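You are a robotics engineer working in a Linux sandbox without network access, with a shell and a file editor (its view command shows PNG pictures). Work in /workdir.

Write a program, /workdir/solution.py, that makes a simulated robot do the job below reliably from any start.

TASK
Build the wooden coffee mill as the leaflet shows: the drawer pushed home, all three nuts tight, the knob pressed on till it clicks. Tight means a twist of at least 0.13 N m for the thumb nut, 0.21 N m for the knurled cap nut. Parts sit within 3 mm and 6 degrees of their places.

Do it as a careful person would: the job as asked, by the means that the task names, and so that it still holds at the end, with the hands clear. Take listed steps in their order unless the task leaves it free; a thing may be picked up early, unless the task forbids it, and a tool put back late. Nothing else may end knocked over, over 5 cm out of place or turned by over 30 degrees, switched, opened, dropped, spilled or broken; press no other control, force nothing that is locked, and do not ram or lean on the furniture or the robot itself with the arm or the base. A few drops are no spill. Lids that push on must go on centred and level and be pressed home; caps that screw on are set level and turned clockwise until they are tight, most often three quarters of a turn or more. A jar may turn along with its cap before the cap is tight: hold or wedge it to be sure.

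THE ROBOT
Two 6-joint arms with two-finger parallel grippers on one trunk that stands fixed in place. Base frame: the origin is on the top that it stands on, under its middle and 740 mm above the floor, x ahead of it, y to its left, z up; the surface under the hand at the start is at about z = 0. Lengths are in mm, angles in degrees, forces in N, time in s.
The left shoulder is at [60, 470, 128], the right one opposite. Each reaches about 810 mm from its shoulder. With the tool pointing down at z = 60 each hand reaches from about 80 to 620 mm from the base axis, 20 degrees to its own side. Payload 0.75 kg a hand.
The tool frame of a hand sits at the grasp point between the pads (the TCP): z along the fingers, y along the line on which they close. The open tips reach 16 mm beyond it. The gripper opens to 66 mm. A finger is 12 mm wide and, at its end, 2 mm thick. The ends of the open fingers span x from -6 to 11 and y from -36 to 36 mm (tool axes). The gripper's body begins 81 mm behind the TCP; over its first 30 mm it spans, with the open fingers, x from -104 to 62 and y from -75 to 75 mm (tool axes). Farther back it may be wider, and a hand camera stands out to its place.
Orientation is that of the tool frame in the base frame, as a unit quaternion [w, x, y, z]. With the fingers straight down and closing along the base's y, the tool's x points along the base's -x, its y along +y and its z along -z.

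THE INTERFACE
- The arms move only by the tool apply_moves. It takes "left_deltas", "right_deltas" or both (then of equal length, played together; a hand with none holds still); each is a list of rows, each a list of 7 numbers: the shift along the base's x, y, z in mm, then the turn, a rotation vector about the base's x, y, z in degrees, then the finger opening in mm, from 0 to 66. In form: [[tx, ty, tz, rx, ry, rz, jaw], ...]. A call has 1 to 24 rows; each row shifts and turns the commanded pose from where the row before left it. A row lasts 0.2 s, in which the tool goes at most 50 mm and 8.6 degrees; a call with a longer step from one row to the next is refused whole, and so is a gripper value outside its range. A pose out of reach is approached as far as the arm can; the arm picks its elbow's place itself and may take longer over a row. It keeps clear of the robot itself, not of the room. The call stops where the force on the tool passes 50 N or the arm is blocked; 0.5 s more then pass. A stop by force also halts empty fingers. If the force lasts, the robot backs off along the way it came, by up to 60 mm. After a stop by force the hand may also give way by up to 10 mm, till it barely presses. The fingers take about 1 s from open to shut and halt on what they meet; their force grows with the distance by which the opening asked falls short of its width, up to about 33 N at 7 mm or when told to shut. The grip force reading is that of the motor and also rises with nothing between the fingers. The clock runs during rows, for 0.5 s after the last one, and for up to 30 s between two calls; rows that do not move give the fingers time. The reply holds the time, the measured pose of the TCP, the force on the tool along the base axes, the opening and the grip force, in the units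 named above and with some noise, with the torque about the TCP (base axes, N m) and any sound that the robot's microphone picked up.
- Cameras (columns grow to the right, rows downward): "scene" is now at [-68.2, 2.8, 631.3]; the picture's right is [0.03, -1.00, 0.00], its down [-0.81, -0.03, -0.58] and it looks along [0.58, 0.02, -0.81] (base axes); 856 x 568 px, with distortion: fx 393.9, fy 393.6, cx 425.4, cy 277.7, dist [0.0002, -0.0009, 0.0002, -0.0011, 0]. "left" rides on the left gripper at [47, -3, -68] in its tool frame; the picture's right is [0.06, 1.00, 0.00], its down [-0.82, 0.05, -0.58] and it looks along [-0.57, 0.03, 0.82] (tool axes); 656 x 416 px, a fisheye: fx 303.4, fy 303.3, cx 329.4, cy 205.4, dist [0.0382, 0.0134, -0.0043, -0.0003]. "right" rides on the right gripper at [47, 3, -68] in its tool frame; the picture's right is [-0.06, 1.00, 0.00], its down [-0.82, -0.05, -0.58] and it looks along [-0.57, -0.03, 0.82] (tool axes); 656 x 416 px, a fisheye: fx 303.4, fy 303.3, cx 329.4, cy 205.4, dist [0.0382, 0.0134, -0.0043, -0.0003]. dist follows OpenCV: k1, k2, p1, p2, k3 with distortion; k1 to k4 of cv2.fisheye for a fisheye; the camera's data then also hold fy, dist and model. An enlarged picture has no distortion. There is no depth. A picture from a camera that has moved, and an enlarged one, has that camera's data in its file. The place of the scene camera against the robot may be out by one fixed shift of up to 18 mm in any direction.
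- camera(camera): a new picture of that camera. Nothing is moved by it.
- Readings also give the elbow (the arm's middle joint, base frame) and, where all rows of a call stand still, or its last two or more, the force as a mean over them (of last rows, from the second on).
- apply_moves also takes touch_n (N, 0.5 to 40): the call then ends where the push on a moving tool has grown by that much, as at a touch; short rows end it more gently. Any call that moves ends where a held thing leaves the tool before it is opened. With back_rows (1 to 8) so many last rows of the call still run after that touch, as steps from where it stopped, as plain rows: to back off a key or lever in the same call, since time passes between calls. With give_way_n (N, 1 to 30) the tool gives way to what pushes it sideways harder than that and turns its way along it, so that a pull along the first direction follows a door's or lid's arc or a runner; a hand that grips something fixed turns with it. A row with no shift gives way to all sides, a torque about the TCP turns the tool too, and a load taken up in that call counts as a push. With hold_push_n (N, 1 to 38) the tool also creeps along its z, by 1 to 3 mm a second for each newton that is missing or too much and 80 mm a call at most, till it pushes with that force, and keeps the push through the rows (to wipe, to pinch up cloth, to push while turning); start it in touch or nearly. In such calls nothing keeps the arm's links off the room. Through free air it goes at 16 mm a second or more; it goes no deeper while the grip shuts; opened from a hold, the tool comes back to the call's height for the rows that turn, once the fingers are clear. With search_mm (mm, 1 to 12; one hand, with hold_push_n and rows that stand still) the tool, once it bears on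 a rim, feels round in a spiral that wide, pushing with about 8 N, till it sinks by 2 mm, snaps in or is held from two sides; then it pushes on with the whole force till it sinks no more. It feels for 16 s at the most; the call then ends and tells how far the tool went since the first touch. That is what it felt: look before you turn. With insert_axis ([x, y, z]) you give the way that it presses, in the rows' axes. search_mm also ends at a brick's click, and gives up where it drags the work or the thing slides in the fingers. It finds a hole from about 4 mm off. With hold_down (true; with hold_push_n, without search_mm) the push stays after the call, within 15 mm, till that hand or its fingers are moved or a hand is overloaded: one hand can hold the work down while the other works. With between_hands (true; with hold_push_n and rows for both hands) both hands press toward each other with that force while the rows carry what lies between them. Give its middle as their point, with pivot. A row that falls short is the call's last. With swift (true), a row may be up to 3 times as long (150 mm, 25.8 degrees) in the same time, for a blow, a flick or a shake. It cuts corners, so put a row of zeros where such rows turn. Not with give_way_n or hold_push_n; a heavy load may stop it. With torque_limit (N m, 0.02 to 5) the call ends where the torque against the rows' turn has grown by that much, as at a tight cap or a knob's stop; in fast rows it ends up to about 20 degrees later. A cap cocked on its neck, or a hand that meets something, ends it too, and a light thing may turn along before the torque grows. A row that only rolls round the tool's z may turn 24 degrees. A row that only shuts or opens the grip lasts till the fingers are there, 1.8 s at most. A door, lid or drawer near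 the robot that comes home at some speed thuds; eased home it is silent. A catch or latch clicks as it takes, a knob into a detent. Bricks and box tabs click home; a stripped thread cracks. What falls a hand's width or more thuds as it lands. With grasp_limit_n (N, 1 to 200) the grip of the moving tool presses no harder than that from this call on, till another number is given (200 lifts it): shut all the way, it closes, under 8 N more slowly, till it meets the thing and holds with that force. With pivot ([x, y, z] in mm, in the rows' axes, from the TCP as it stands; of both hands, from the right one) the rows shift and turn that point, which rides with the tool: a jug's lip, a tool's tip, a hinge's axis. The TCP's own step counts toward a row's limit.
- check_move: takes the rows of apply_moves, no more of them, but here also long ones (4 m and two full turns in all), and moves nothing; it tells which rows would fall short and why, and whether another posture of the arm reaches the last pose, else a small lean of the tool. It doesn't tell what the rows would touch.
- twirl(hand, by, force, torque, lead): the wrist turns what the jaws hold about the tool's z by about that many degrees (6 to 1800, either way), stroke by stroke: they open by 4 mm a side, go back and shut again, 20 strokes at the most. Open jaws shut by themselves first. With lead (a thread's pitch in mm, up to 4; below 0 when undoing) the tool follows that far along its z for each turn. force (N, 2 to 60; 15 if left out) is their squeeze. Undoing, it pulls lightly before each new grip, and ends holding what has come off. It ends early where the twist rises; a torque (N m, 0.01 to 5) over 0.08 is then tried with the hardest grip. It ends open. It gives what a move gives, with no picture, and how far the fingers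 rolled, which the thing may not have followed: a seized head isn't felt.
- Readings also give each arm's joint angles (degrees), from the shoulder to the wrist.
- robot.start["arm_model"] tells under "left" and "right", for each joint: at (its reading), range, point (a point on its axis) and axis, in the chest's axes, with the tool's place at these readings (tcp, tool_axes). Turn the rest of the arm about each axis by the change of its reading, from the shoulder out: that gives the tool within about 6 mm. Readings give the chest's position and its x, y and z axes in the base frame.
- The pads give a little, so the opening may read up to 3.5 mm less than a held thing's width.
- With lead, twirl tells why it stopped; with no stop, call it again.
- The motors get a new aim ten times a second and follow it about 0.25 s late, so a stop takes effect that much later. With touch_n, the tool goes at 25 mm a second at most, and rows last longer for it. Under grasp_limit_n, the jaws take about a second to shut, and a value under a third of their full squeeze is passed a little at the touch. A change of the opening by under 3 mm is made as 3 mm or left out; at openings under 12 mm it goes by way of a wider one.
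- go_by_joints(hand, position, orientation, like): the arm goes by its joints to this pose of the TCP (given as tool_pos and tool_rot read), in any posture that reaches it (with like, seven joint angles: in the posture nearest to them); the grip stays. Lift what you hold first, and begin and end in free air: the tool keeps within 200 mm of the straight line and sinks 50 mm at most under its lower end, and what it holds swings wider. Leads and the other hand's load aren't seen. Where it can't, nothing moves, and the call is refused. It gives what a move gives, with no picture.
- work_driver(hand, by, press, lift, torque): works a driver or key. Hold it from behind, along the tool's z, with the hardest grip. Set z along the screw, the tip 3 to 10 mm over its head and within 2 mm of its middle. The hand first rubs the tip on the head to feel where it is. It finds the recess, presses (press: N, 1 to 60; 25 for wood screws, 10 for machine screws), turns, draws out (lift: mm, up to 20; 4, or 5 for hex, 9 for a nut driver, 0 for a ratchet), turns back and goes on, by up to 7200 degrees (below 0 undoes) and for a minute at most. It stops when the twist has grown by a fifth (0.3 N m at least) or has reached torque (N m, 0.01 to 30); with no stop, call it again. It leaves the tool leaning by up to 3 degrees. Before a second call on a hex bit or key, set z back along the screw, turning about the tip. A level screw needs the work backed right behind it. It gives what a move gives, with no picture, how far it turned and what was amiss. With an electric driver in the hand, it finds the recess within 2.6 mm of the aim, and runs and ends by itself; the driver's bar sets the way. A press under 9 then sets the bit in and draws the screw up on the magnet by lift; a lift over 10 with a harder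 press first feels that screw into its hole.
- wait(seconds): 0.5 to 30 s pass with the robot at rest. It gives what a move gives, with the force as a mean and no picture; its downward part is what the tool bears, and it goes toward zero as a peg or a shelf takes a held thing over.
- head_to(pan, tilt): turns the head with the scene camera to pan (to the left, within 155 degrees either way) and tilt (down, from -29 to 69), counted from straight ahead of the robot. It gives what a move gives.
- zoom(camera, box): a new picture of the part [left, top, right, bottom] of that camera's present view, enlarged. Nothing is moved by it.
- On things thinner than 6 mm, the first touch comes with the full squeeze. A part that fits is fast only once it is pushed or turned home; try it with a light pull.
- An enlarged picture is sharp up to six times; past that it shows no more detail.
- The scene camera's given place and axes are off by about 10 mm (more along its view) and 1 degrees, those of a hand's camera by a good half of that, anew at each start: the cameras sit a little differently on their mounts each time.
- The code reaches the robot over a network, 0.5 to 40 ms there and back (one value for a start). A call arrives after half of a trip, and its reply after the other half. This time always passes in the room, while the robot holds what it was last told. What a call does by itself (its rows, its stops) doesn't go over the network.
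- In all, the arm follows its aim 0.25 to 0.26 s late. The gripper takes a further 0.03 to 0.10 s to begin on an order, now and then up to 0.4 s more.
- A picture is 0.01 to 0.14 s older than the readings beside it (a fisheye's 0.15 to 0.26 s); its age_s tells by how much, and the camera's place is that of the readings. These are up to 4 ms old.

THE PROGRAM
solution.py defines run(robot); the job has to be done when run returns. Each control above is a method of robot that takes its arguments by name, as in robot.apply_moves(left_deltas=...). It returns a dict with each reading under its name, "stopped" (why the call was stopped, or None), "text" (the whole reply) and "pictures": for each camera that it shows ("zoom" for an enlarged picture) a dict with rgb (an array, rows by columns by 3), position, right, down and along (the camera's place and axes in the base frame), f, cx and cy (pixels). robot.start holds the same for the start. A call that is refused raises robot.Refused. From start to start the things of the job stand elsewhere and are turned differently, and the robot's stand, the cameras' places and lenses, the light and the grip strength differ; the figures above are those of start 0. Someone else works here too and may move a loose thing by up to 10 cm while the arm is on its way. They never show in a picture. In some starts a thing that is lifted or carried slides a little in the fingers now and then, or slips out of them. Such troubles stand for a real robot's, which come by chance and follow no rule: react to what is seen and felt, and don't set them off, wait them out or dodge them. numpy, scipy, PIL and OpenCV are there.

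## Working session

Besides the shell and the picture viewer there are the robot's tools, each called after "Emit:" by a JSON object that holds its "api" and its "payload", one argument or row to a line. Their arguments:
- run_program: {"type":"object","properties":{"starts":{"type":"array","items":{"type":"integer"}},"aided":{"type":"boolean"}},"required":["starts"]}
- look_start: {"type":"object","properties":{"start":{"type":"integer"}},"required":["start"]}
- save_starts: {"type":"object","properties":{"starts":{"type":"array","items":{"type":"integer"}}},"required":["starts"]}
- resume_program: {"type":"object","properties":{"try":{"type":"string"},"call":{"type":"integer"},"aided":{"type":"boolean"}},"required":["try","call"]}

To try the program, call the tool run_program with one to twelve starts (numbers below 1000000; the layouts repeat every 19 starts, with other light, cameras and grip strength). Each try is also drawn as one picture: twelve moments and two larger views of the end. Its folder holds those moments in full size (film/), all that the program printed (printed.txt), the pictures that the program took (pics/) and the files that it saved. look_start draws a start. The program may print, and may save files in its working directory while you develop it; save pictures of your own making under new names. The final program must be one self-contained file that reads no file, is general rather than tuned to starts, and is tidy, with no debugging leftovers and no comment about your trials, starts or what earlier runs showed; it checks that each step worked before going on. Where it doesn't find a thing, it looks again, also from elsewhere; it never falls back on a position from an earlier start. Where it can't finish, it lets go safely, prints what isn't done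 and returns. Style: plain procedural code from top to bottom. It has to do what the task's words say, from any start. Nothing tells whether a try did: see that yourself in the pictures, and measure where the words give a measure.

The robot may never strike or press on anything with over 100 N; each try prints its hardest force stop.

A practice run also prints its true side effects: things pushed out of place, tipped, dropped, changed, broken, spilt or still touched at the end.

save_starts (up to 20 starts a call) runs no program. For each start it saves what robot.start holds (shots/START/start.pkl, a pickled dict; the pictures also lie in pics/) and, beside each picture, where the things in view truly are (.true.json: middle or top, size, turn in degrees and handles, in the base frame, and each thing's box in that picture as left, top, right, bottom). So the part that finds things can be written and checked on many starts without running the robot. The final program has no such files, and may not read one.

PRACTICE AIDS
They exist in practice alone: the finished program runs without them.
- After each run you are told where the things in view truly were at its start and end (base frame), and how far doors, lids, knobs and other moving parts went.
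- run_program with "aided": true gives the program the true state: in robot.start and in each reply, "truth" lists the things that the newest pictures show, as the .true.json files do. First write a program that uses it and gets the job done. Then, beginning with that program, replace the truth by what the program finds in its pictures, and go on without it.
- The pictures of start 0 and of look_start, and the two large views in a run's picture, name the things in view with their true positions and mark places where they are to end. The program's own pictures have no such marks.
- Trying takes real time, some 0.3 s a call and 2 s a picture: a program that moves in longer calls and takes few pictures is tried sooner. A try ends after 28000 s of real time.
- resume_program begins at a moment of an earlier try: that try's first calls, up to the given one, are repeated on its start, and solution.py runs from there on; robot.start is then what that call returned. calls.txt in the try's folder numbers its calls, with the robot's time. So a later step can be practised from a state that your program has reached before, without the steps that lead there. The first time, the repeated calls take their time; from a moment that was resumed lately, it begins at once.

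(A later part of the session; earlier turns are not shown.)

```bash
cd /workdir && cat src/i_pick.py src/j_seat.py
```

```text
# ---------------------------------------------------------------- taking things up and setting them down

FACETS = {'thumb nut': (0, 10, 20), 'cap nut': (0, 10, 20), 'wheel': (0, 12, 24)}  # yaws at which to seek the knurls


def dots_of(name):
    return carry(place_of(name), all_dots(shape_of(name)))


def turned_by_lugs(at, view):
    """The ring's pose with its lugs where the picture shows them; among all its edges they count for little."""
    body, *lugs = SHAPES['ring']
    yaws, others, scores = np.arange(-90, 90, 1.5), placed([body], at) + solids_around('ring'), []
    for T in spun(at, yaws):
        points, tangents = visible_edges(lugs, T, view, others)
        found = agreement(view, *edge_pixels(view, T, points, tangents), 0.33 * pixels_per_mm(view, at[:3, 3]))
        scores.append((found - 0.1).sum() / np.sqrt(len(points) + 40))
    say('lugs', yaws[np.argmax(scores + 0.5 * np.exp(-(yaws / 4) ** 2))], round(max(scores), 1))
    return at @ flat(0, 0, 0, yaws[np.argmax(scores + 0.5 * np.exp(-(yaws / 4) ** 2))])


def see_on_table(hand, name, within):
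    """Looks at a thing near where it is believed to be, and corrects that belief."""
    view = hand_view(hand, dots_of(name), within * 0.7)
    at, share = fit_near(shape_of(name), spun(place_of(name), FACETS.get(things[name]['kind'], [0])), view, within,
                         ON_TABLE, solids_around(name))
    if share < FAIR:
        raise Failed(f'the {name} is not where it was')
    note_place(name, at=turned_by_lugs(at, view) if name == 'ring' else at)


def see_in_hand(hand, name, view, within=5.0):
    """Corrects the belief of how the thing sits in the fingers; it may have slid or swung between the pads."""
    tool, held, others = tool_now(hand), things[name]['held'][1], solids_around(name)
    fits = [fit_near(shape_of(name), [tool @ held], view, within, (4, 4, 4, 4, 4, 4), others)]
    if fits[0][1] < max(ENOUGH, 0.75 * things[name].get('share', 0.4)):
        poses = [tool @ pose((0, 0, out), (0, swing, 0)) @ held for swing in range(-30, 31, 10) for out in (-5, 0, 5, 10)]
        fits.append(fit_near(shape_of(name), poses, hand_view(hand, dots_of(name), 18), 12, (6, 4, 6, 4, 10, 4), others))
    at, share = surest(fits)
    if share < FAIR:
        raise Failed(f'the {name} does not sit in the fingers as it should')
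    at = turned_by_lugs(at, view) if name == 'ring' else at
    note_place(name, held=(hand, inv(tool) @ at), share=share)


def alike(name, at, wanted):
    """The thing's pose with that turn about its axis, among those that make no difference, nearest to the wanted."""
    turn = yaw_of(inv(at) @ wanted)
    period = PERIOD.get(things[name]['kind'])
    return at @ flat(0, 0, 0, turn - wrap(turn, period) if period else turn)


def grasp(hand, name, grip, width):
    planned, dots = place_of(name), carry(inv(grip), all_dots(shape_of(name)))
    near = np.clip(TIP[2] - dots[np.abs(dots[:, 0]) < 10, 2].min() + 11, 22, 36)  # where the tips are still clear of it
    state.update(handled=name, trying=((hand, name), planned @ grip))

    def aim(back):
        return alike(name, place_of(name), planned) @ grip @ pose(-back * Z)

    park(other(hand))
    state['jaw'][hand] = wide_for(width)
    travel(hand, aim(HOVER))
    see_on_table(hand, name, 20)
    if size(gap(planned @ grip, aim(0))[3:]) > 15:
        raise Failed(f'the {name} is turned otherwise than it seemed')
    glide(hand, aim(near))
    see_on_table(hand, name, 5)
    if size(carry(inv(aim(0)), tool_now(hand)[:3, 3])[:2]) > 3:
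        settle(hand, aim(near - 3), aim(0)[:3, 2], 2.0)
    if creep(hand, aim(0), aim(0)[:3, 2]) > 5:
        raise Failed(f'the fingers do not get round the {name}')
    set_jaw(hand, 0, grasp_limit_n=200)
    if not width - 5 < reading(hand, 'finger_gap') < width + 3:
        raise Failed(f'the fingers did not shut on the {name}')
    note_place(name, held=(hand, inv(tool_now(hand)) @ place_of(name)))
    del state['trying']


def pick(hand, name, grip, width):
    grasp(hand, name, grip, width)
    rise(hand, 25)
    see_in_hand(hand, name, hand_view(hand, dots_of(name), 6))


def let_go(hand, name, **where):
    relax(hand)
    note_place(name, **where)
    set_jaw(hand, loose_for(reading(hand, 'finger_gap') + 2))


def tool_for(name, at):
    """The pose of the tool that has the held thing at this place."""
    return at @ inv(things[name]['held'][1])


def set_down(hand, name, at):
    travel(hand, lifted(tool_for(name, at), 25))
    creep(hand, tool_for(name, lifted(at, -2)), -Z, give=4.0)
    let_go(hand, name, at=come_to_rest(name, place_of(name)))
    back_off(hand, 40)


def slide_case(hand, grip, width, goal):
    """The case is too heavy to carry, so it is slid over the table."""
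    grasp(hand, 'case', grip, width)
    level, lead = np.array([1, 1, 0, 0, 0, 1]), np.zeros(6)
    for _ in range(20):
        start = tool_now(hand)
        step = gap(start, tool_for('case', goal)) * level
        if size(step[:3]) < 4 and abs(step[5]) < 3 or size(lead[:3]) > 70:
            break
        step /= max(1, size(step[:3]) / 25, abs(step[5]) / 15)
        glide(hand, nudge(start, step), 5.0)
        lead += step - gap(start, tool_now(hand)) * level
    at = place_of('case')
    let_go(hand, 'case', at=flat(*at[:2, 3], 0, yaw_of(at)))
    back_off(hand, 90)
    find_mill()
# ---------------------------------------------------------------- putting parts into the mill
# Each part's guide, its seat in the guide's frame, and the heights over the seat from which the hand looks.

CRANK_YAW = 60.0
HALF_IN = 42.0  # how far out the drawer still is when the fingers have to let go of it
DRAWER_WAY = ((HALF_IN, 0), (70, 0), (102, 0), (112, 22))  # how far out and how high it is as it comes in
SEATS = {
    'drawer': ('case', flat(0, -56, 12), ()),
    'shaft': ('case', flat(0, 0, 81, CRANK_YAW), (32, 14)),
    'ring': ('case', flat(0, 0, 88), (114, 18)),
    'hopper': ('case', flat(0, 0, 80), (122, 34)),
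    'bridge': ('case', flat(0, 0, 136), (68, 39)),
    'thumb nut 1': ('case', flat(POSTS[0], 0, 146), (36, 17)),
    'thumb nut 2': ('case', flat(POSTS[1], 0, 146), (36, 17)),
    'collar': ('shaft', flat(0, 0, 65), (62,)),
    'wheel': ('shaft', flat(0, 0, 78), (52,)),
    'crank': ('shaft', flat(0, 0, 88), (46, 29)),
    'cap nut': ('shaft', flat(0, 0, 101.2), (36, 17)),
    'knob': ('crank', flat(CRANK_ARM, 0, 9), (42, 23)),
}


def seat_of(name):
    guide, seat, _ = SEATS[name]
    return place_of(guide) @ seat


def in_case(at):
    return inv(place_of('case')) @ at


def mill_solids():
    """The case with the large parts that sit in it, in its own frame, and everything else that may hide them."""
    names = [name for name in ('drawer', 'hopper', 'bridge') if name in state['done']]
    solids = SHAPES['case'] + [body for name in names for body in placed(shape_of(name), things[name]['seat'])]
    return solids, all_but('case', *names)


def all_but(*names):
    return [body for name in things if name not in names and not missing([name])
            for body in placed(shape_of(name), place_of(name))]


def fit_mill(view, within, turn):
    """Where the case is in a picture, if it has been shifted and turned by so much at most, and how sure that is."""
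    case = place_of('case')
    poses = spun(flat(*case[:2, 3], 0, yaw_of(case)), sorted(range(-turn, turn + 1, 7), key=abs))
    solids, others = mill_solids()
    return fit_near(solids, poses, view, within, (30, 30, 2, 0.4, 0.4, 10), others)


def see_mill(views, within=8):
    """Corrects the belief of where the case stands."""
    solids, others = mill_solids()
    fits = [fit_near(solids, [place_of('case')], views[0], within, (8, 8, 2, 0.4, 0.4, 4), others)]
    if fits[0][1] < ENOUGH:
        fits.append(fit_mill(views[0], 40, 42))
    at, share = refine(solids, surest(fits)[0], views, (2, 2, 2, 0.4, 0.4, 1), others, (0.8, 0.5, 0.4))
    if share < 0.12:
        raise Failed('the case is not where it was')
    note_place('case', at=at)


def find_mill():
    """Finds the case again, where it may have been shifted and turned."""
    for hand in lookouts(carry(place_of('case'), 70 * Z), 250, 4, (15, 0, 30)):
        view = hand_view(hand)
        at, share = surest([fit_mill(view, 35, 42), fit_mill(view, 120, 84)])
        if share > ENOUGH:
            return note_place('case', at=at)
    raise Failed('the case is nowhere to be seen')


def see_seated(name, view, spread=(1, 1, 0.2, 0.5, 0.5, 6), within=2.0, yaws=(0,)):
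    at, share = fit_near(shape_of(name), spun(place_of(name), yaws), view, within, spread, all_but(name))
    if share > 0.12:
        note_place(name, seat=in_case(at))
    return share


def sight(hand, name):
    """Looks at the held part and at where it is to go."""
    guide = SEATS[name][0]
    points = dots_of(name)
    if guide != 'case':
        points = np.vstack([points, carry(seat_of(name), [[0, 0, -10], [0, 0, 20]])])
    close, whole = hand_view(hand, points, 10), hand_view(hand)
    see_in_hand(hand, name, close, 3)
    see_mill([whole, close])
    if guide != 'case':
        see_seated(guide, close)


def lower_onto(hand, name, planned, heights, lowest=0.0):
    """Lines the held part up over its seat, with a look from each of these heights, and lowers it."""
    def aim(height):
        return lifted(tool_for(name, alike(name, seat_of(name), planned)), height)

    if size(gap(tool_now(hand), aim(heights[0]))) > 12:
        travel(hand, aim(heights[0] + 3))
    for height in heights:
        creep(hand, aim(height), -Z, 4.0, 25.0, 12.0)
        sight(hand, name)
    creep(hand, aim(heights[-1] - 3), -Z, 2.0)
    settle(hand, aim(heights[-1] - 3))
    creep(hand, aim(lowest), -Z, longest=6.0)


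def height_of(name):
    """How high a part is over its seat."""
    return carry(inv(seat_of(name)), place_of(name)[:3, 3])[2]


def drawer_at(out, height=0.0):
    return seat_of('drawer') @ pose((0, -out, height))


def plan_for(name, at):
    """The best way to bring a part from this place into the mill."""
    if name == 'drawer':
        goal = drawer_at(HALF_IN)
        return best_grip(name, at, goal[None], [drawer_at(*step) @ inv(goal) for step in DRAWER_WAY],
                         lambda grip: grip[1, 0] < 0)
    return best_grip(name, at, turned_ways(name, seat_of(name)), lifts(*np.linspace(3, SEATS[name][2][0] + 6, 4)),
                     lambda grip: 'nut' not in name or grip[2, 2] < -0.999, carry(place_of('case'), 110 * Z))


def ways_to_rest(name, spot):
    """Sets of poses in which to let go of a part at a spot. One that isn't upright may drop the last degrees."""
    kind, tilt = things[name]['kind'], tilt_of(place_of(name))

    def tipped(yaws, tilts):
        return on_spot(kind, [T for yaw in yaws for a in tilts for T in spun(flat(0, 0, 0, yaw) @ pose(turn=a * Y), ROUND)], spot)

    if tilt < 45:
        return [turned_ways(name, on_spot(kind, [flat(0, 0, 0, yaw_of(place_of(name)) + turn)], spot)[0])
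                for turn in range(0, PERIOD.get(kind, 1), 60)]
    return ([tipped(ROUND, [0] if kind == 'shaft' else [0, 14])]
            + [tipped([yaw - 15, yaw + 15], [tilt] if tilt < 135 else [90, 102]) for yaw in range(0, 360, 60)])


def plan_relay(name, onward):
    """The best way to set a part down elsewhere. onward gives the cost of going on from a place."""
    at = place_of(name)
    spots, tight = free_spots(name)
    far = from_shoulders(spots)
    giver = from_shoulders(at[:3, 3]).argmin()
    plans = [(np.inf,)]
    for taker in np.argsort(from_shoulders(seat_of(name)[:3, 3] if name == 'drawer' else state['work place'][:3, 3])):
        costs = (tight + np.linalg.norm(spots - at[:3, 3], axis=1) / 400 + beyond(far[giver], 480, 645)
                 + beyond(far[taker], 470, 555) + beyond(-far.min(0), -260, -180))
        for _ in range(3):
            spot = spots[costs.argmin()]
            if costs.min() >= min(plan[0] for plan in plans) - 2:
                break
            for goals in ways_to_rest(name, spot):
                cost, *plan = best_grip(name, at, goals, lifts(3, 30, 60))
                if cost + costs.min() < min(plan[0] for plan in plans):
                    plans.append((cost + costs.min() + onward(come_to_rest(name, plan[-1])), *plan))
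            costs[np.linalg.norm(spots - spot, axis=1) < 60] = np.inf
    return min(plans, key=lambda plan: plan[0])


def relay(name, hand, grip, width, goal):
    pick(hand, name, grip, width)
    set_down(hand, name, goal)


def take(name):
    """Takes a part up so that it can go into the mill, if need be by way of other places on the table."""
    for relays_left in (3, 2, 1, 0):
        if name == 'ring':
            for hand in lookouts(place_of(name)[:3, 3], 170, 2, (15, 0, 30)):
                see_on_table(hand, name, 20)
        cost, *plan = plan_for(name, place_of(name))
        if cost <= 8 or not relays_left:
            break
        detour, *first = plan_relay(name, lambda at: min(plan_for(name, at)[0], 60 + tilt_of(at) / 3))
        say('relay', name, cost, detour, first[:1], first and first[-1][:3, 3], first and tilt_of(first[-1]))
        if detour + (10 if name == 'shaft' else 2) >= cost:
            break
        relay(name, *first)
    if cost == np.inf:
        raise Failed(f'no grip brings the {name} into the mill')
    hand, grip, width, goal = plan
    say('=====', name, cost, hand, 'pitch', 180 - tilt_of(grip))
    pick(hand, name, grip, width)
    return hand, goal


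def is_home(name, at):
    miss = gap(np.eye(4), inv(seat_of(name)) @ at)
    return (-miss[1] < 2.0 if name == 'drawer' else miss[2] < 3.5) and size(miss[3:5]) < 6


def look_at_seat(name):
    """Looks from the side whether a part is at its seat or over it. Returns its pose, if it is."""
    seat, dots = in_case(seat_of(name)), carry(seat_of(name), all_dots(shape_of(name)))
    yaws = FACETS.get(things[name]['kind'], {'shaft': range(-30, 30, 10), 'crank': range(-9, 10, 3)}.get(name, [0]))
    shifts = np.arange(0, 90, 1.5)[:, None] * -Y if name == 'drawer' else np.arange(0, 22, 1.5)[:, None] * Z
    spread = (0.7, 3, 0.7, 1, 1, 1) if name == 'drawer' else (0.7, 0.7, 3, 3, 3, 10)
    point = carry(seat_of(name), (0, -15, 30)) if name == 'drawer' else dots[dots[:, 2] > dots[:, 2].max() - 20].mean(0)

    def in_sight(eye):
        return (~hidden(all_but(name), dots[::len(dots) // 150 + 1], eye)).mean()

    most = max(in_sight(point + 130 * (heading(side) + Z)) for side in ROUND[::3])
    fits = [(None, ENOUGH)]
    for hand in lookouts(point, 180, 4, (36, 24, 12, 0), suits=lambda eye: in_sight(eye) >= 0.6 * most):
        close = hand_view(hand, dots, 22)
        see_mill([hand_view(hand), close], 15)
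        poses = [place_of('case') @ pose(shift) @ T for shift in shifts for T in spun(seat, yaws)]
        at, share = fit_among(shape_of(name), poses, close, 0.8, spread, all_but(name))
        say('SEAT', name, round(share, 2), gap(np.eye(4), inv(seat_of(name)) @ at))
        if share > SURE or share > ENOUGH and is_home(name, at):
            return at
        fits.append((at, share))
    return surest(fits)[0]


def check_seat(name):
    """Makes sure that a part is home. If it isn't, notes where it has stuck."""
    at = look_at_seat(name)
    if at is None:
        note_lost(name)
        raise Failed(f'the {name} is not at its seat')
    if not is_home(name, at):
        note_place(name, **({'seat': in_case(at)} if name in FASTENED else {'at': at}))
        raise Failed(f'the {name} is not home')
    turn = yaw_of(inv(seat_of(name)) @ at) * (name in ('shaft', 'crank'))
    note_place(name, seat=in_case(seat_of(name) @ flat(0, 0, 0, turn)))


ENGAGED = {'shaft': 3, 'ring': 3, 'hopper': 8, 'bridge': 10, 'collar': 12, 'wheel': 4, 'crank': 5, 'knob': 11}
FASTENED = ('drawer', 'thumb nut 1', 'thumb nut 2', 'cap nut', 'knob')


def work_in(hand, name, planned):
    """Turns a perched part to and fro about its axis under a light push, till it sinks."""
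    def aim(height, turn):
        return tool_for(name, alike(name, seat_of(name), planned) @ flat(0, 0, height, turn))

    perched = height_of(name)
    glide(hand, aim(perched - 6, 0), 2.0)
    for turn in (1.5, 3, 4.5, 2, 0, -1.5, -3, -4.5, -6, -7.5, -4, 0, 4, 6, 7.5):
        glide(hand, aim(height_of(name), turn), 2.0)
        say('work in', turn, height_of(name))
        if height_of(name) < perched - 2.5:
            return creep(hand, aim(0, turn), -Z, longest=6.0)
    relax(hand)


def slide_on(name):
    hand, goal = take(name)
    for attempt in range(3):
        lower_onto(hand, name, goal, SEATS[name][2][-1 if attempt else 0:])
        if height_of(name) > ENGAGED[name]:
            checkpoint('perched')
            work_in(hand, name, goal)
        sight(hand, name)
        say('rel', gap(seat_of(name), alike(name, place_of(name), seat_of(name))))
        if height_of(name) < ENGAGED[name]:
            break
        rise(hand, 12)
    else:
        raise Failed(f'the {name} does not go on')
    let_go(hand, name, seat=in_case(alike(name, seat_of(name), place_of(name))))
    back_off(hand, 30)


def fingertips(point, pitches):
    """Poses with the shut fingertips at this point."""
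    return np.array([pointing(point, yaw, pitch) @ pose(-TIP) for yaw in ROUND for pitch in pitches])


def easiest(hand, poses, backs, *but):
    """The easiest of these poses for the shut hand, coming in through these steps back: its cost, the hand, the pose."""
    costs = mill_effort(hand, np.array(backs) @ poses[:, None], 0.0, *but)
    return costs.min(), hand, poses[costs.argmin()]


def drawer_out():
    return -carry(inv(seat_of('drawer')), place_of('drawer')[:3, 3])[1]


def put_drawer():
    """Sets the drawer's far end on the sill before the opening, and slides it in as far as the fingers allow."""
    def aim(out, height):
        return tool_for('drawer', drawer_at(out, height))

    hand, _ = take('drawer')
    travel(hand, aim(*DRAWER_WAY[-1]))
    sight(hand, 'drawer')
    for _ in range(3):
        glide(hand, aim(102, 6), 5.0)
        sight(hand, 'drawer')
        settle(hand, aim(96, 4.5), Z, 1.2)
        creep(hand, aim(95.5, -0.7), -Z, give=4.0)
        for out in (80, HALF_IN):
            creep(hand, aim(out, 0.2), place_of('case')[:3, 1], 3.0, 8.0, 16.0)
            sight(hand, 'drawer')
            say('rel', gap(np.eye(4), inv(seat_of('drawer')) @ place_of('drawer')))
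            if drawer_out() > out + 10:
                break
        else:
            let_go(hand, 'drawer', seat=in_case(drawer_at(drawer_out())))
            return back_off(hand, 45)
        creep(hand, aim(106, 1), -place_of('case')[:3, 1], 4.0, 20.0, 25.0)
    raise Failed('the drawer does not go into its opening')


def push_drawer():
    """Pushes the drawer home by its knob, with the shut fingers."""
    inward, poses = place_of('case')[:3, 1], fingertips(carry(drawer_at(0), (0, -55, 16)), PITCHES)
    for _ in range(5):
        poses[:, :3, 3] += clearance(pair(FINGERS, 0), poses, placed(SHAPES['drawer'], drawer_at(0)))[:, None] * inward
    before = pose(-(drawer_out() + 10) * inward)
    backs = [np.eye(4), before, lifted(before, 40)]
    cost, hand, T = min((easiest(hand, poses, backs, 'drawer') for hand in HANDS), key=lambda plan: plan[0])
    if cost == np.inf:
        raise Failed('no hand gets in front of the drawer')
    say('push', cost, hand, 180 - tilt_of(T))
    park(other(hand))
    state['jaw'][hand] = 0
    travel(hand, lifted(before, 40) @ T)
    creep(hand, before @ T, -Z, 2.0)
    creep(hand, pose(5 * inward) @ T, inward, longest=8.0, give=16.0)
    rise(hand, 15, -inward)
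    back_off(hand, 50)
```

```bash
cd /workdir && cat src/k_nuts.py src/l_place.py; cat exp/debug.py exp/full.py; cat build.sh lg.py
```

```text
# ---------------------------------------------------------------- the nuts

STROKE = 163.0  # the wrist rolls from this far one way to this far the other
THREAD = 1.2
NUT_OPENING = 34.5
HOLD = 16.0  # newtons with which the other hand holds the case down
TWIST = {'thumb nut': 0.33, 'cap nut': 0.42}  # what the wrist should read; its friction is part of that


def roll_to(hand, angle, **options):
    return roll(hand, angle - angles_now(hand)[5], **options)


def twist_of(hand):
    return -np.array(reading(hand, 'ft_torque')) @ tool_now(hand)[:3, 2]


def see_nut(hand, name):
    close = hand_view(hand, dots_of(name), 25)
    see_mill([hand_view(hand), close])
    if see_seated(name, close, (0.7, 0.7, 2, 1, 1, 20), 3, FACETS[things[name]['kind']]) < 0.12:
        raise Failed(f'the {name} is not on its thread')
    say('nut', gap(seat_of(name), place_of(name)))


def centre_on(hand, name, within, pad=0.0):
    """Sets the open fingers round the nut, with its axis this far along their pads."""
    T = pointing(place_of(name)[:3, 3] * [1, 1, 0] + (seat_of(name)[2, 3] + 4 + TIP[2]) * Z,
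                 bearing(-tool_now(hand)[:3, 0])) @ pose(-pad * X)
    miss = gap(T, tool_now(hand))
    say('off', miss)
    if size(miss[:2]) > within or not -2.5 < miss[2] < 2.5 + 0.7 * height_of(name):
        settle(hand, T, within=1.0)
        relax(hand)
        say('off', gap(T, tool_now(hand)))


def start_nut(name):
    """Sets a nut on the end of its thread. Returns the hand, which still holds it."""
    hand, _ = take(name)
    goal = min(turned_ways(name, seat_of(name)), key=lambda at: abs(angles_for(hand, tool_for(name, at))[5] + 150))
    for attempt in range(3):
        lower_onto(hand, name, goal, SEATS[name][2][-1 if attempt else 0:], 2.0)
        sight(hand, name)
        miss, held = gap(seat_of(name), place_of(name)), things[name]['held'][1]
        say('rel', gap(seat_of(name), alike(name, place_of(name), seat_of(name))), 'held', held[:3, 3], tilt_of(held))
        if size(miss[:2]) < 2.8:
            note_place(name, seat=in_case(lifted(seat_of(name), miss[2])))
            if size(held[:2, 3]) > 2.5 or tilt_of(held) < 175:
                let_go(hand, name, seat=things[name]['seat'])
                centre_on(hand, name, 0.0)
            return hand
        rise(hand, 12)
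    raise Failed(f'the {name} does not go on its thread')


def grip_nut(hand, name, force):
    set_jaw(hand, 0, grasp_limit_n=force)
    if reading(hand, 'finger_gap') < 17:
        raise Failed(f'the fingers did not shut on the {name}')


def roll_back(hand, name):
    """Rolls the open fingers back round the nut, after a look that they are still centred on it."""
    see_nut(hand, name)
    centre_on(hand, name, 2.5)
    roll_to(hand, -STROKE)


def run_down(hand, name):
    """Turns a nut down its thread, stroke by stroke, till it bears."""
    for _ in range(14):
        if state['jaw'][hand]:
            centre_on(hand, name, 2.0)
            grip_nut(hand, name, 15)
        before, height = angles_now(hand)[5], height_of(name)
        stopped = roll_to(hand, STROKE, step=23.5 if height > 2 else 12, torque_limit=0.1)['stopped']
        if stopped and name != 'cap nut':
            bear_down(other(hand), angles_now(other(hand)), HOLD)
        set_jaw(hand, NUT_OPENING)
        note_place(name, seat=in_case(lifted(seat_of(name), max(0, height - THREAD * (angles_now(hand)[5] - before) / 360))))
        roll_back(hand, name)
        if stopped and height_of(name) < 4.5:
            return
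    raise Failed(f'the {name} does not run down its thread')


def tighten(hand, name):
    wanted = TWIST[things[name]['kind']]
    for _ in range(6):
        see_nut(hand, name)
        centre_on(hand, name, 1.2, 2.0)
        grip_nut(hand, name, 200)
        firm, twists = reading(hand, 'finger_gap'), [0.0]
        while twists[-1] < wanted and angles_now(hand)[5] < STROKE - 10 and reading(hand, 'finger_gap') > firm - 2:
            roll(hand, 8, 4.1)
            twists.append(twist_of(hand))
        say('twists', (100 * np.array(twists)).round())
        roll(hand, -3)
        set_jaw(hand, NUT_OPENING)
        if twists[-1] >= wanted:
            return
        roll_back(hand, name)
    raise Failed(f'the {name} does not get tight')


def reach_nut(hand, name, wrist):
    """Brings the open fingers down round a nut on its thread, with the wrist rolled this far."""
    def aim(height):
        at = place_of(name)[:3, 3]
        return pointing(at + (height + 4 + TIP[2]) * Z, bearing(at - state['shoulder'][hand]) - wrist)

    park(other(hand))
    state['jaw'][hand] = NUT_OPENING
    travel(hand, aim(30))
    see_nut(hand, name)
    creep(hand, aim(0), -Z, 2.0)
    centre_on(hand, name, 1.5)


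def brace(hand, name, spots, pitches):
    """Brings the shut fingertips to the handiest of these spots, clear of the other hand that is to turn the nut.

    A spot is a point in the case's frame, the side from which the fingers come, and a cost.
    """
    case = place_of('case')
    ways = [(pointing(point, side + 180, pitch), cost) for point, side, cost in spots for pitch in pitches]
    rolls = np.array(spun(np.eye(4), ROUND)) @ pose(-TIP)
    poses, costs = np.concatenate([case @ T @ rolls for T, _ in ways]), np.repeat([cost for _, cost in ways], len(rolls))
    costs = costs + poor_sight(hand, poses @ pose(-50 * Z), carry(case, 110 * Z))
    swept = [lathe([(0, 0), (28, 0), (32, 17), (70, 77), (112, 100), (112, 212), (0, 212)], seat_of(name), spacing=8)]
    for some in np.array_split(np.argsort(costs + strain(hand, poses))[:4000], 8):
        totals = costs[some] + mill_effort(hand, np.stack([poses[some], poses[some] @ pose(-50 * Z)], 1), 0.0)
        totals += beyond(-clearance(hand_solids(0), poses[some], swept), -22, -12)
        if totals.min() < np.inf:
            break
    else:
        raise Failed('the other hand does not reach the mill')
    T = in_case(poses[some[totals.argmin()]])
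    say('bar', totals.min(), angles_for(hand, case @ T), 180 - tilt_of(case @ T), T[:3, 3])
    travel(hand, case @ T @ pose(-50 * Z))
    see_mill([hand_view(hand)], 15)
    set_jaw(hand, 0)
    T = place_of('case') @ T
    creep(hand, T, T[:3, 2], 2.0, 25.0)
    note_place('case', at=case)


def bar_crank(hand):
    """Sets the fingers in the crank's way, so that the shaft can't turn along with the cap nut."""
    crank = things['crank']['seat']
    spots = [(carry(crank, 5 * Z) + 70 * heading(side), side, 0.0) for side in ROUND if abs(wrap(side - yaw_of(crank))) > 30]
    brace(hand, 'cap nut', spots, (55, 62, 70, 78))


def hold_case(hand, name):
    """Presses on the case's top, so that the case can't turn along with a thumb nut. A corner holds worst."""
    points = [(i * x, j * y, 86) for x, y in ((12, 47), (33, 46), (49, 44), (51, 25)) for i in (-1, 1) for j in (-1, 1)]
    spots = [(point, bearing(point) + side, min(map(abs, point)) / 22) for point in points for side in range(-60, 61, 20)]
    brace(hand, name, spots, (42, 50, 58, 66))
    creep(hand, lifted(tool_now(hand), -14), -Z, give=3.0)
    bear_down(hand, angles_now(hand), HOLD)


def unbrace(hand):
    bear_down(hand, angles_now(hand), 0)
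    relax(hand)
    back_off(hand, 60)


def note_crank(yaw):
    """Notes which way the crank points in the case's frame; the shaft and the knob turn with it."""
    note_place('shaft', seat=SEATS['shaft'][1] @ flat(0, 0, 0, yaw - CRANK_YAW))
    for name in ('crank', 'knob'):
        if 'seat' in things[name]:
            note_place(name, seat=in_case(seat_of(name)))


def see_crank():
    """Finds which way the crank points."""
    for hand in lookouts(seat_of('crank')[:3, 3]):
        view = hand_view(hand)
        see_mill([view], 20)
        poses = [seat_of('crank') @ flat(0, 0, 0, yaw) for yaw in range(0, 360, 3)]
        solids = SHAPES['crank'] + placed(SHAPES['knob'], SEATS['knob'][1]) * ('seat' in things['knob'])
        at, share = fit_among(solids, poses, view, 2.0, (0.5, 0.5, 0.5, 0.7, 0.7, 6), solids_around('crank', 'knob'))
        say('crank', share, yaw_of(at), yaw_of(in_case(at)))
        if share > 0.14:
            return note_crank(yaw_of(in_case(at)))
    raise Failed('the crank is not where it was')


def turn_crank(yaw, within):
    """Turns the shaft by the tight cap nut till the crank points this way in the case's frame."""
    hand = nearer_hand(seat_of('crank')[:3, 3])
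    for _ in range(4):
        see_crank()
        turn = wrap(yaw_of(things['crank']['seat']) - yaw)
        if abs(turn) < within:
            return
        reach_nut(hand, 'cap nut', -turn / 2)
        set_jaw(hand, 0, grasp_limit_n=15)
        roll(hand, turn, 6.0)
        set_jaw(hand, NUT_OPENING, grasp_limit_n=200)
        note_crank(yaw)
        rise(hand, 30)
    raise Failed('the crank does not turn')


def corner_toward(hand):
    """The way, in the case's frame, to that corner of its base which is nearest to the hand's shoulder."""
    toward = bearing(carry(inv(place_of('case')), state['shoulder'][hand]))
    return toward - wrap(toward - 45, 90)


def screw_on(name):
    if 'seat' in things[name]:
        hand = nearer_hand(seat_of(name)[:3, 3])
        reach_nut(hand, name, -150)
    else:
        hand = start_nut(name)
    if name == 'cap nut':
        bar_crank(other(hand))
    else:
        hold_case(other(hand), name)
    try:
        run_down(hand, name)
        tighten(hand, name)
    finally:
        unbrace(other(hand))
    rise(hand, 50)
    if name == 'cap nut':
        park(other(hand))
        see_crank()


def put_knob():
    hand = nearer_hand(place_of('knob')[:3, 3])
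    if plan_for('knob', place_of('knob'))[0] > 8:
        turn_crank(corner_toward(hand), 10)
    state['clicked'] = False
    slide_on('knob')


def press_knob():
    """Presses harder and harder till the knob clicks. It is over a corner of the base then, so the mill won't tip."""
    hand = nearer_hand(seat_of('crank')[:3, 3])
    turn_crank(corner_toward(hand), 8)

    def aim(height):
        return pointing(carry(seat_of('knob'), (KNOB_HEIGHT + height) * Z), bearing(-T[:3, 0])) @ pose(-TIP)

    cost, _, T = easiest(hand, fingertips(carry(seat_of('knob'), (KNOB_HEIGHT + 4) * Z), [0]), lifts(0, 25))
    if cost == np.inf:
        raise Failed('no hand gets over the knob')
    travel(hand, aim(28))
    close = hand_view(hand, dots_of('knob'), 20)
    see_mill([hand_view(hand), close])
    see_seated('crank', close)
    set_jaw(hand, 0)
    creep(hand, aim(8), -Z, 2.0)
    settle(hand, aim(8))
    creep(hand, aim(-6), -Z, give=3.0)
    angles = angles_now(hand)
    say('contact', gap(aim(0), tool_now(hand)))
    for force in range(4, 53, 4):
        if bear_down(hand, angles, force)['stopped'] or state['clicked']:
            break
    say('pressed', force, gap(tool_at(hand, angles), tool_now(hand)))
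    bear_down(hand, angles, 0)
    relax(hand)
    rise(hand, 30)
    if not state['clicked']:
        raise Failed('the knob does not click')
# ---------------------------------------------------------------- the whole job

def shift_case():
    """Slides the case to a handier place, after moving the parts that are in the way. False if there is none."""
    for goal, blockers in work_places():
        state['work place'] = goal
        for name in blockers:
            cost, *plan = plan_relay(name, lambda at: 0)
            say('aside', name, cost, plan[:1])
            if cost < np.inf:
                relay(name, *plan)
        now = place_of('case')
        step = gap(now, goal)
        if size(step[[0, 1, 5]]) < 2:
            break
        backs = lifts(25) + [nudge(now, share * step) @ inv(goal) for share in np.linspace(0, 1, 9)]
        cost, *plan = best_grip('case', now, goal[None], backs)
        say('slide', goal[:2, 3], yaw_of(goal), 'from', place_of('case')[:2, 3], yaw_of(place_of('case')), cost, plan[:1])
        if cost < np.inf:
            slide_case(*plan)
            say('slid', gap(goal, place_of('case')), 'pitch', 180 - tilt_of(plan[1]))
            return True
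    return False


def place_case():
    for _ in range(3):
        if not shift_case():
            break
    state['work place'] = place_of('case')


def do_step(name):
    begun = 'seat' in things[name]
    if name in ('drawer', 'shaft') and not begun:
        place_case()
    if name == 'drawer':
        if not begun:
            put_drawer()
        push_drawer()
    elif name == 'knob':
        if not begun:
            put_knob()
        if not state['clicked']:
            press_knob()
        turn_crank(CRANK_YAW, 2.5)
    elif name in FASTENED:
        screw_on(name)
    elif not begun:
        slide_on(name)
    check_seat(name)


def put_aside(hand, name):
    """Sets a held part down on a free spot nearby, upright if the grip allows that."""
    at, kind = place_of(name), things[name]['kind']
    spots, costs = free_spots(name)
    costs += np.linalg.norm(spots - at[:3, 3], axis=1) / 300 + beyond(from_shoulders(spots)[HANDS.index(hand)], 450, 600)
    costs += beyond(-from_shoulders(spots).min(0), -260, -180)
    goals = on_spot(kind, [pointing(0 * Z, yaw, pitch) @ things[name]['held'][1]
                           for yaw in ROUND for pitch in range(-60, 61, 2)], spots[costs.argmin()])
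    tilts = np.array([tilt_of(T) for T in goals])
    costs = tilts / 15 + np.abs(tilts[:, None] - RESTS[kind]).min(1) / (0.5 if kind == 'shaft' else 4)
    ways = np.array(lifts(3)) @ tool_for(name, goals)[:, None]
    costs += np.minimum(mill_effort(hand, ways, loose_for(reading(hand, 'finger_gap'))), 500)
    set_down(hand, name, goals[costs.argmin()])


def free_hand(hand):
    """Empties the hand safely, and takes it out of the way."""
    name = held_by(hand)
    if name == 'case':
        let_go(hand, name, at=flat(*place_of(name)[:2, 3], 0, yaw_of(place_of(name))))
    elif name:
        try:
            if reading(hand, 'finger_gap') < 5:
                see_in_hand(hand, name, hand_view(hand))
        except Failed:
            note_lost(name)
        else:
            if name == 'drawer' and size(gap(drawer_at(drawer_out()), place_of(name))) < 12 and drawer_out() < 100:
                glide(hand, tool_for(name, drawer_at(110, 2)), 5.0)
            rise(hand, 20)
            put_aside(hand, name)
    if reading(hand, 'finger_gap') > 3 and not state['jaw'][hand]:
        set_jaw(hand, loose_for(reading(hand, 'finger_gap') + 2))
    if clearance(hand_solids(opening_of(hand)), tool_now(hand)[None], solids_around() + TABLE)[0] < 20:
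        back_off(hand, 50)


def recover(name):
    """After a mishap: frees the hands, and finds out where the mill and the part in question are now."""
    for hand in HANDS:
        free_hand(hand)
    if 'trying' in state:
        key, tool = state.pop('trying')
        state['tried'].setdefault(key, []).append(tool)
    find_mill()
    if 'crank' in state['done']:
        see_crank()
    part = state.get('handled', name)
    if part == 'case':
        return
    near = things[part]['near'] if missing([part]) else place_of(part)[:3, 3]
    if 'at' in things[part]:
        try:
            for hand in lookouts(near, 220, 1):
                return see_on_table(hand, part, 15)
        except Failed:
            pass
    note_place(part, near=near)
    by_seat = part == name and size((near - seat_of(part)[:3, 3])[:2]) < 120 and near[2] > seat_of(part)[2, 3] - 6
    at = look_at_seat(part) if by_seat else None
    if at is None:
        search([part], near * [1, 1, 0])
    else:
        note_place(part, seat=in_case(at))


def run(robot):
    state.update(robot=robot, reading=robot.start, head=np.eye(4), clicked=False, done=[], tried={})
    learn_arms(robot.start)
    try:
        survey()
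        checkpoint('surveyed')
        build()
    except (Failed, robot.Refused) as trouble:
        print(f'Stopped: {trouble}. Not done:', ', '.join(name for name in SEATS if name not in state['done']))
    for hand in HANDS:
        try:
            free_hand(hand)
            park(hand)
        except (Failed, robot.Refused) as trouble:
            print(f'The {hand} hand is not clear: {trouble}')


def build():
    for name in SEATS:
        attempt = 0
        while name not in state['done']:
            try:
                if attempt:
                    recover(name)
                do_step(name)
                state['done'].append(name)
                state.pop('handled', None)
                checkpoint(name)
            except Failed as trouble:
                attempt += 1
                if attempt == 8:
                    raise
                print(f'Trying again, as {trouble}.')
                checkpoint('failed')
import pickle,time,copy
from PIL import Image
np.set_printoptions(precision=2,suppress=True,linewidth=200)
DBG=dict(n=0,views=[],t0=time.time(),calls=[],truth={})
LOG=open('log.txt','w')
def say(*a): _print(f"[{DBG['n']}]",*a,file=LOG,flush=True)
_print=print
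def print(*a): say('PRINT',*a); _print(f"[{DBG['n']}]",*a)
_ask=ask
def ask(control,**k):
    t=time.time(); r=_ask(control,**k); DBG['n']+=1; DBG.setdefault('times',[]).append((DBG['n'],control,time.time()-t,r.get('clock')))
    for t in r.get('truth',[]) if isinstance(r.get('truth'),list) else []: DBG['truth'][t['name']]=t; DBG['truths']=[u for u in DBG.get('truths',[]) if u['name']!=t['name'] or t['name']=='thumb nut' and size(np.subtract(u['centre'],t['centre']))>15]+[t]
    DBG['calls'].append((DBG['n'],control,k,{a:b for a,b in r.items() if a not in('pictures','text','truth')}))
    if 'left_tool_pos' in r and control!='camera': DBG['lastmove']=DBG['n']-DBG.get('skew',0)
    if r['stopped']: say('STOPPED',control,r['stopped'])
    extra=[l for l in r['text'].split('\n') if l.split(':')[0] not in robot_keys()]
    if extra and control not in('zoom','camera'): say('TEXT',' | '.join(extra)[:400])
    return r
def robot_keys(): return {'clock','chest position','chest axes','head pan, tilt',''}|{f'{h}_{k}' for h in HANDS for k in('tool_pos','tool_rot','ft_force','ft_torque','finger_gap','grip_force','joint angles','elbow','mean force')}|{f"{h} joints allow a turn about the tool's z of" for h in HANDS}
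def keep(v,hand):
    if 'n' in v: return v
    v['n']=DBG['n']; v['hand']=hand; hand=hand if hand in HANDS else 'left'
    DBG['views'].append(dict({k:v[k] for k in('at','f','centre','fisheye','n','hand')},jpg=cv2.imencode('.jpg',v['rgb'],[1,97,cv2.IMWRITE_JPEG_SAMPLING_FACTOR,cv2.IMWRITE_JPEG_SAMPLING_FACTOR_444])[1],q=angles_now(hand),tool=tool_now(hand),gap=reading(hand,'finger_gap'),things=copy.deepcopy(things),fits=[]))
    return v
_hand_view=hand_view
def hand_view(hand,*a,**k): return keep(_hand_view(hand,*a,**k),hand)
_zoom_in=zoom_in
def zoom_in(w,*a,**k): return keep(_zoom_in(w,*a,**k),w['camera'])
_fit_among=fit_among
def fit_among(solids,T,view,*a,**k):
    r=_fit_among(solids,T,view,*a,**k); kind=next((n for n,s in SHAPES.items() if s[0] is solids[0]),'mix')
    for v in DBG['views'][-3:]:
        if view.get('n')==v['n']: v['fits'].append((kind,r[0],r[1],T[0]))
    return r
_fit_near=fit_near
def fit_near(solids,T,view,*a,**k):
    t=time.time(); r=_fit_near(solids,T,view,*a,**k); T=T[0]; kind=next((n for n,s in SHAPES.items() if s is solids),'mix')
    say('fit',kind,'share %.2f'%r[1],'moved',gap(T,r[0]),'%.1fs'%(time.time()-t))
    for v in DBG['views'][-3:]:
        if view.get('n')==v['n']: v['fits'].append((kind,r[0],r[1],T))
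    return r
def dump():
    pickle.dump(dict(views=DBG['views'],calls=DBG['calls'],times=DBG.get('times'),things=things,state={k:v for k,v in state.items() if k not in('robot','reading','lens','scene')}),open('log.pkl','wb'))
    print('real time',round(time.time()-DBG['t0']),{c:(sum(t[1]==c for t in DBG['times']),round(sum(t[2] for t in DBG['times'] if t[1]==c))) for c in {t[1] for t in DBG.get('times',[])}},'began',time.strftime('%X',time.gmtime(DBG['t0'])))
TRUE={'mill case':'case','burr shaft':'shaft','ring burr':'ring','mill hopper':'hopper','bearing bridge':'bridge','nylon collar':'collar','notched wheel':'wheel','mill crank':'crank','mill drawer':'drawer','thumb nut':'thumb nut','knurled cap nut':'cap nut','crank knob':'knob','shaft block':'block','leaflet':'leaflet'}
def from_truth(truth):
    z0=next(t['foot_top_z'][0] for t in truth if t['name']=='mill case'); out={}
    for t in truth:
        kind=TRUE[t['name']]; name=kind
        if kind=='thumb nut': name='thumb nut 2' if 'thumb nut 1' in out else 'thumb nut 1'
        d=all_dots(SHAPES[kind]); mid=(d.min(0)+d.max(0))/2
        T=flat(*(np.array(t['centre'])-[0,0,z0]),t['yaw'])
        if kind in('thumb nut','cap nut'): T=T@flat(0,0,0,12)
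        if kind=='wheel': T=T@flat(0,0,0,-4)
        if kind=='knob': T=T@pose(turn=(0,-82,0))
        if kind=='block' and t['tilt']==90: T=T@pose(turn=(90,0,0))
        out[name]=dict(kind=kind,at=T@pose(-mid))
    return out
def begin(robot):
    state.update(robot=robot,reading=robot.start); learn_arms(robot.start)
    things.update(from_truth(robot.start['truth']))
    for hand in HANDS: calibrate_mount(hand,robot.start['pictures'][hand]); say(hand,'mount',state['mount'][hand][:3,3])
    for hand in HANDS: relax(hand)
def checkpoint(tag=''):
    pickle.dump(dict(things=things,state={k:v for k,v in state.items() if k not in('robot','reading')}),open(f'cp{DBG["n"]}.pkl','wb')); say('CHECKPOINT',tag,'resume at',DBG.get('lastmove'),round(state['reading']['clock'],1))
def restore(robot,run,n,call=None):
    import glob
    d=pickle.load(open(f'/workdir/runs/{run}/cp{n}.pkl','rb')); things.update(d['things']); state.update(d['state'],robot=robot,reading=robot.start); DBG['n']=call or n; state.setdefault('slack',{h:np.zeros(6) for h in HANDS})
_play=play
def play(hand,rows,**k):
    a=tool_now(hand); r=_play(hand,rows,**k)
    if DBG.get('verbose',True): say('  move',hand,len(rows),'cmd',np.sum(rows,0)[:3],'got',gap(a,tool_now(hand))[:3],'at',tool_now(hand)[:3,3],'F',np.array(reading(hand,'ft_force')),'gap',reading(hand,'finger_gap'),k or '')
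    return r
_roll=roll
def roll(hand,angle,*a,**k):
    v=DBG.get('verbose',True); DBG['verbose']=False; r=_roll(hand,angle,*a,**k); DBG['verbose']=v
    say('  roll',round(angle),'q',angles_now(hand),'at',tool_now(hand)[:3,3],'F',reading(hand,'ft_force'),'T',reading(hand,'ft_torque'),reading(hand,'finger_gap'),reading(hand,'grip_force')); return r
def truth_find(name):
    T=from_truth(list(DBG['truth'].values())) if 'nut' not in name or 'cap' in name else None
    r=ask('camera',camera='scene'); T=from_truth(r['truth']+([] if any(t['name']=='mill case' for t in r['truth']) else [DBG['truth']['mill case']]))
    c=[t['at'] for t in T.values() if t['kind']==things[name]['kind']]
    if c: note_place(name,at=min(c,key=lambda at:size(at[:3,3]-place_of(name)[:3,3]))); say('truth_find',name,place_of(name)[:3,3])
def again(f,*a):
    for k in range(3):
        try: return f(*a)
        except Failed as e:
            say('FAILED',e)
            if 'is not where' not in str(e) or 'case' in str(e): raise
            for h in HANDS: park(h)
            truth_find(str(e)[4:].split(' is not')[0])
_fit_at=fit_at
def fit_at(view,kind,spot,*a):
    r=_fit_at(view,kind,spot,*a); say('FIT_AT',view['camera'],kind,spot[:2],'%.2f'%r[0],r[1][:3,3],round(tilt_of(r[1]))); return r
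_run=run
def run(robot):
  try: _run(robot)
  except Exception:
    import traceback; print(traceback.format_exc()[-700:])
  finally: checkpoint(); dump()
_survey=survey
def survey():
    _survey()
    if 'mill case' not in DBG['truth']: return
    TR=from_truth(DBG['truths']); K=TR['case']['at']@inv(place_of('case')); out=[]
    for n,t in things.items():
        if 'at' not in t: out.append(n+' MISSING'); continue
        mid=all_dots(shape_of(n)).mean(0); e=min([size(carry(v['at'],mid)-carry(t['at'],mid)) for v in TR.values() if v['kind']==t['kind']] or [-1])
        if e>6: out.append(f'{n} {e:.0f}')
    print('survey off:',out,'case',gap(TR['case']['at'],place_of('case'))[[0,1,5]],round(time.time()-DBG['t0']),'s')
#!/bin/bash
# build.sh [extra files] : library + experiment -> solution.py
cd /workdir
python3 - "$@" <<'P'
import sys,glob
fs=[f for f in sorted(glob.glob('src/*.py'))]
open('solution.py','w').write('\n\n\n'.join(open(f).read().strip('\n') for f in fs+sys.argv[1:])+'\n')
P
python3 -c "import ast;ast.parse(open('/workdir/solution.py').read())" && wc -l solution.py
# lg.py run_start from to [regex] : compact log lines
import sys,glob,re
r,_,s=sys.argv[1].partition('_'); a,b=int(sys.argv[2]),int(sys.argv[3]); pat=sys.argv[4] if len(sys.argv)>4 else '.'
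for d in sorted(glob.glob(f'/workdir/runs/{int(r):03d}_start{s or "*"}')):
  if not s: print('==',d.split('start')[1])
  for l in open(d+'/log.txt'):
    m=re.match(r'\[(\d+)\]',l)
    if m and a<=int(m[1])<=b and re.search(pat,l):
        l=re.sub(r'\[([-\d. e+]+ [-\d. e+]*)\]',lambda m:'['+' '.join(('%.1f'%float(x)).replace('.0','').replace('0.','.',abs(float(x))<.95) if abs(float(x))<20 else '%.0f'%float(x) for x in m[1].split())+']',l)
        print(re.sub(' +',' ',l.strip())[:200])
```

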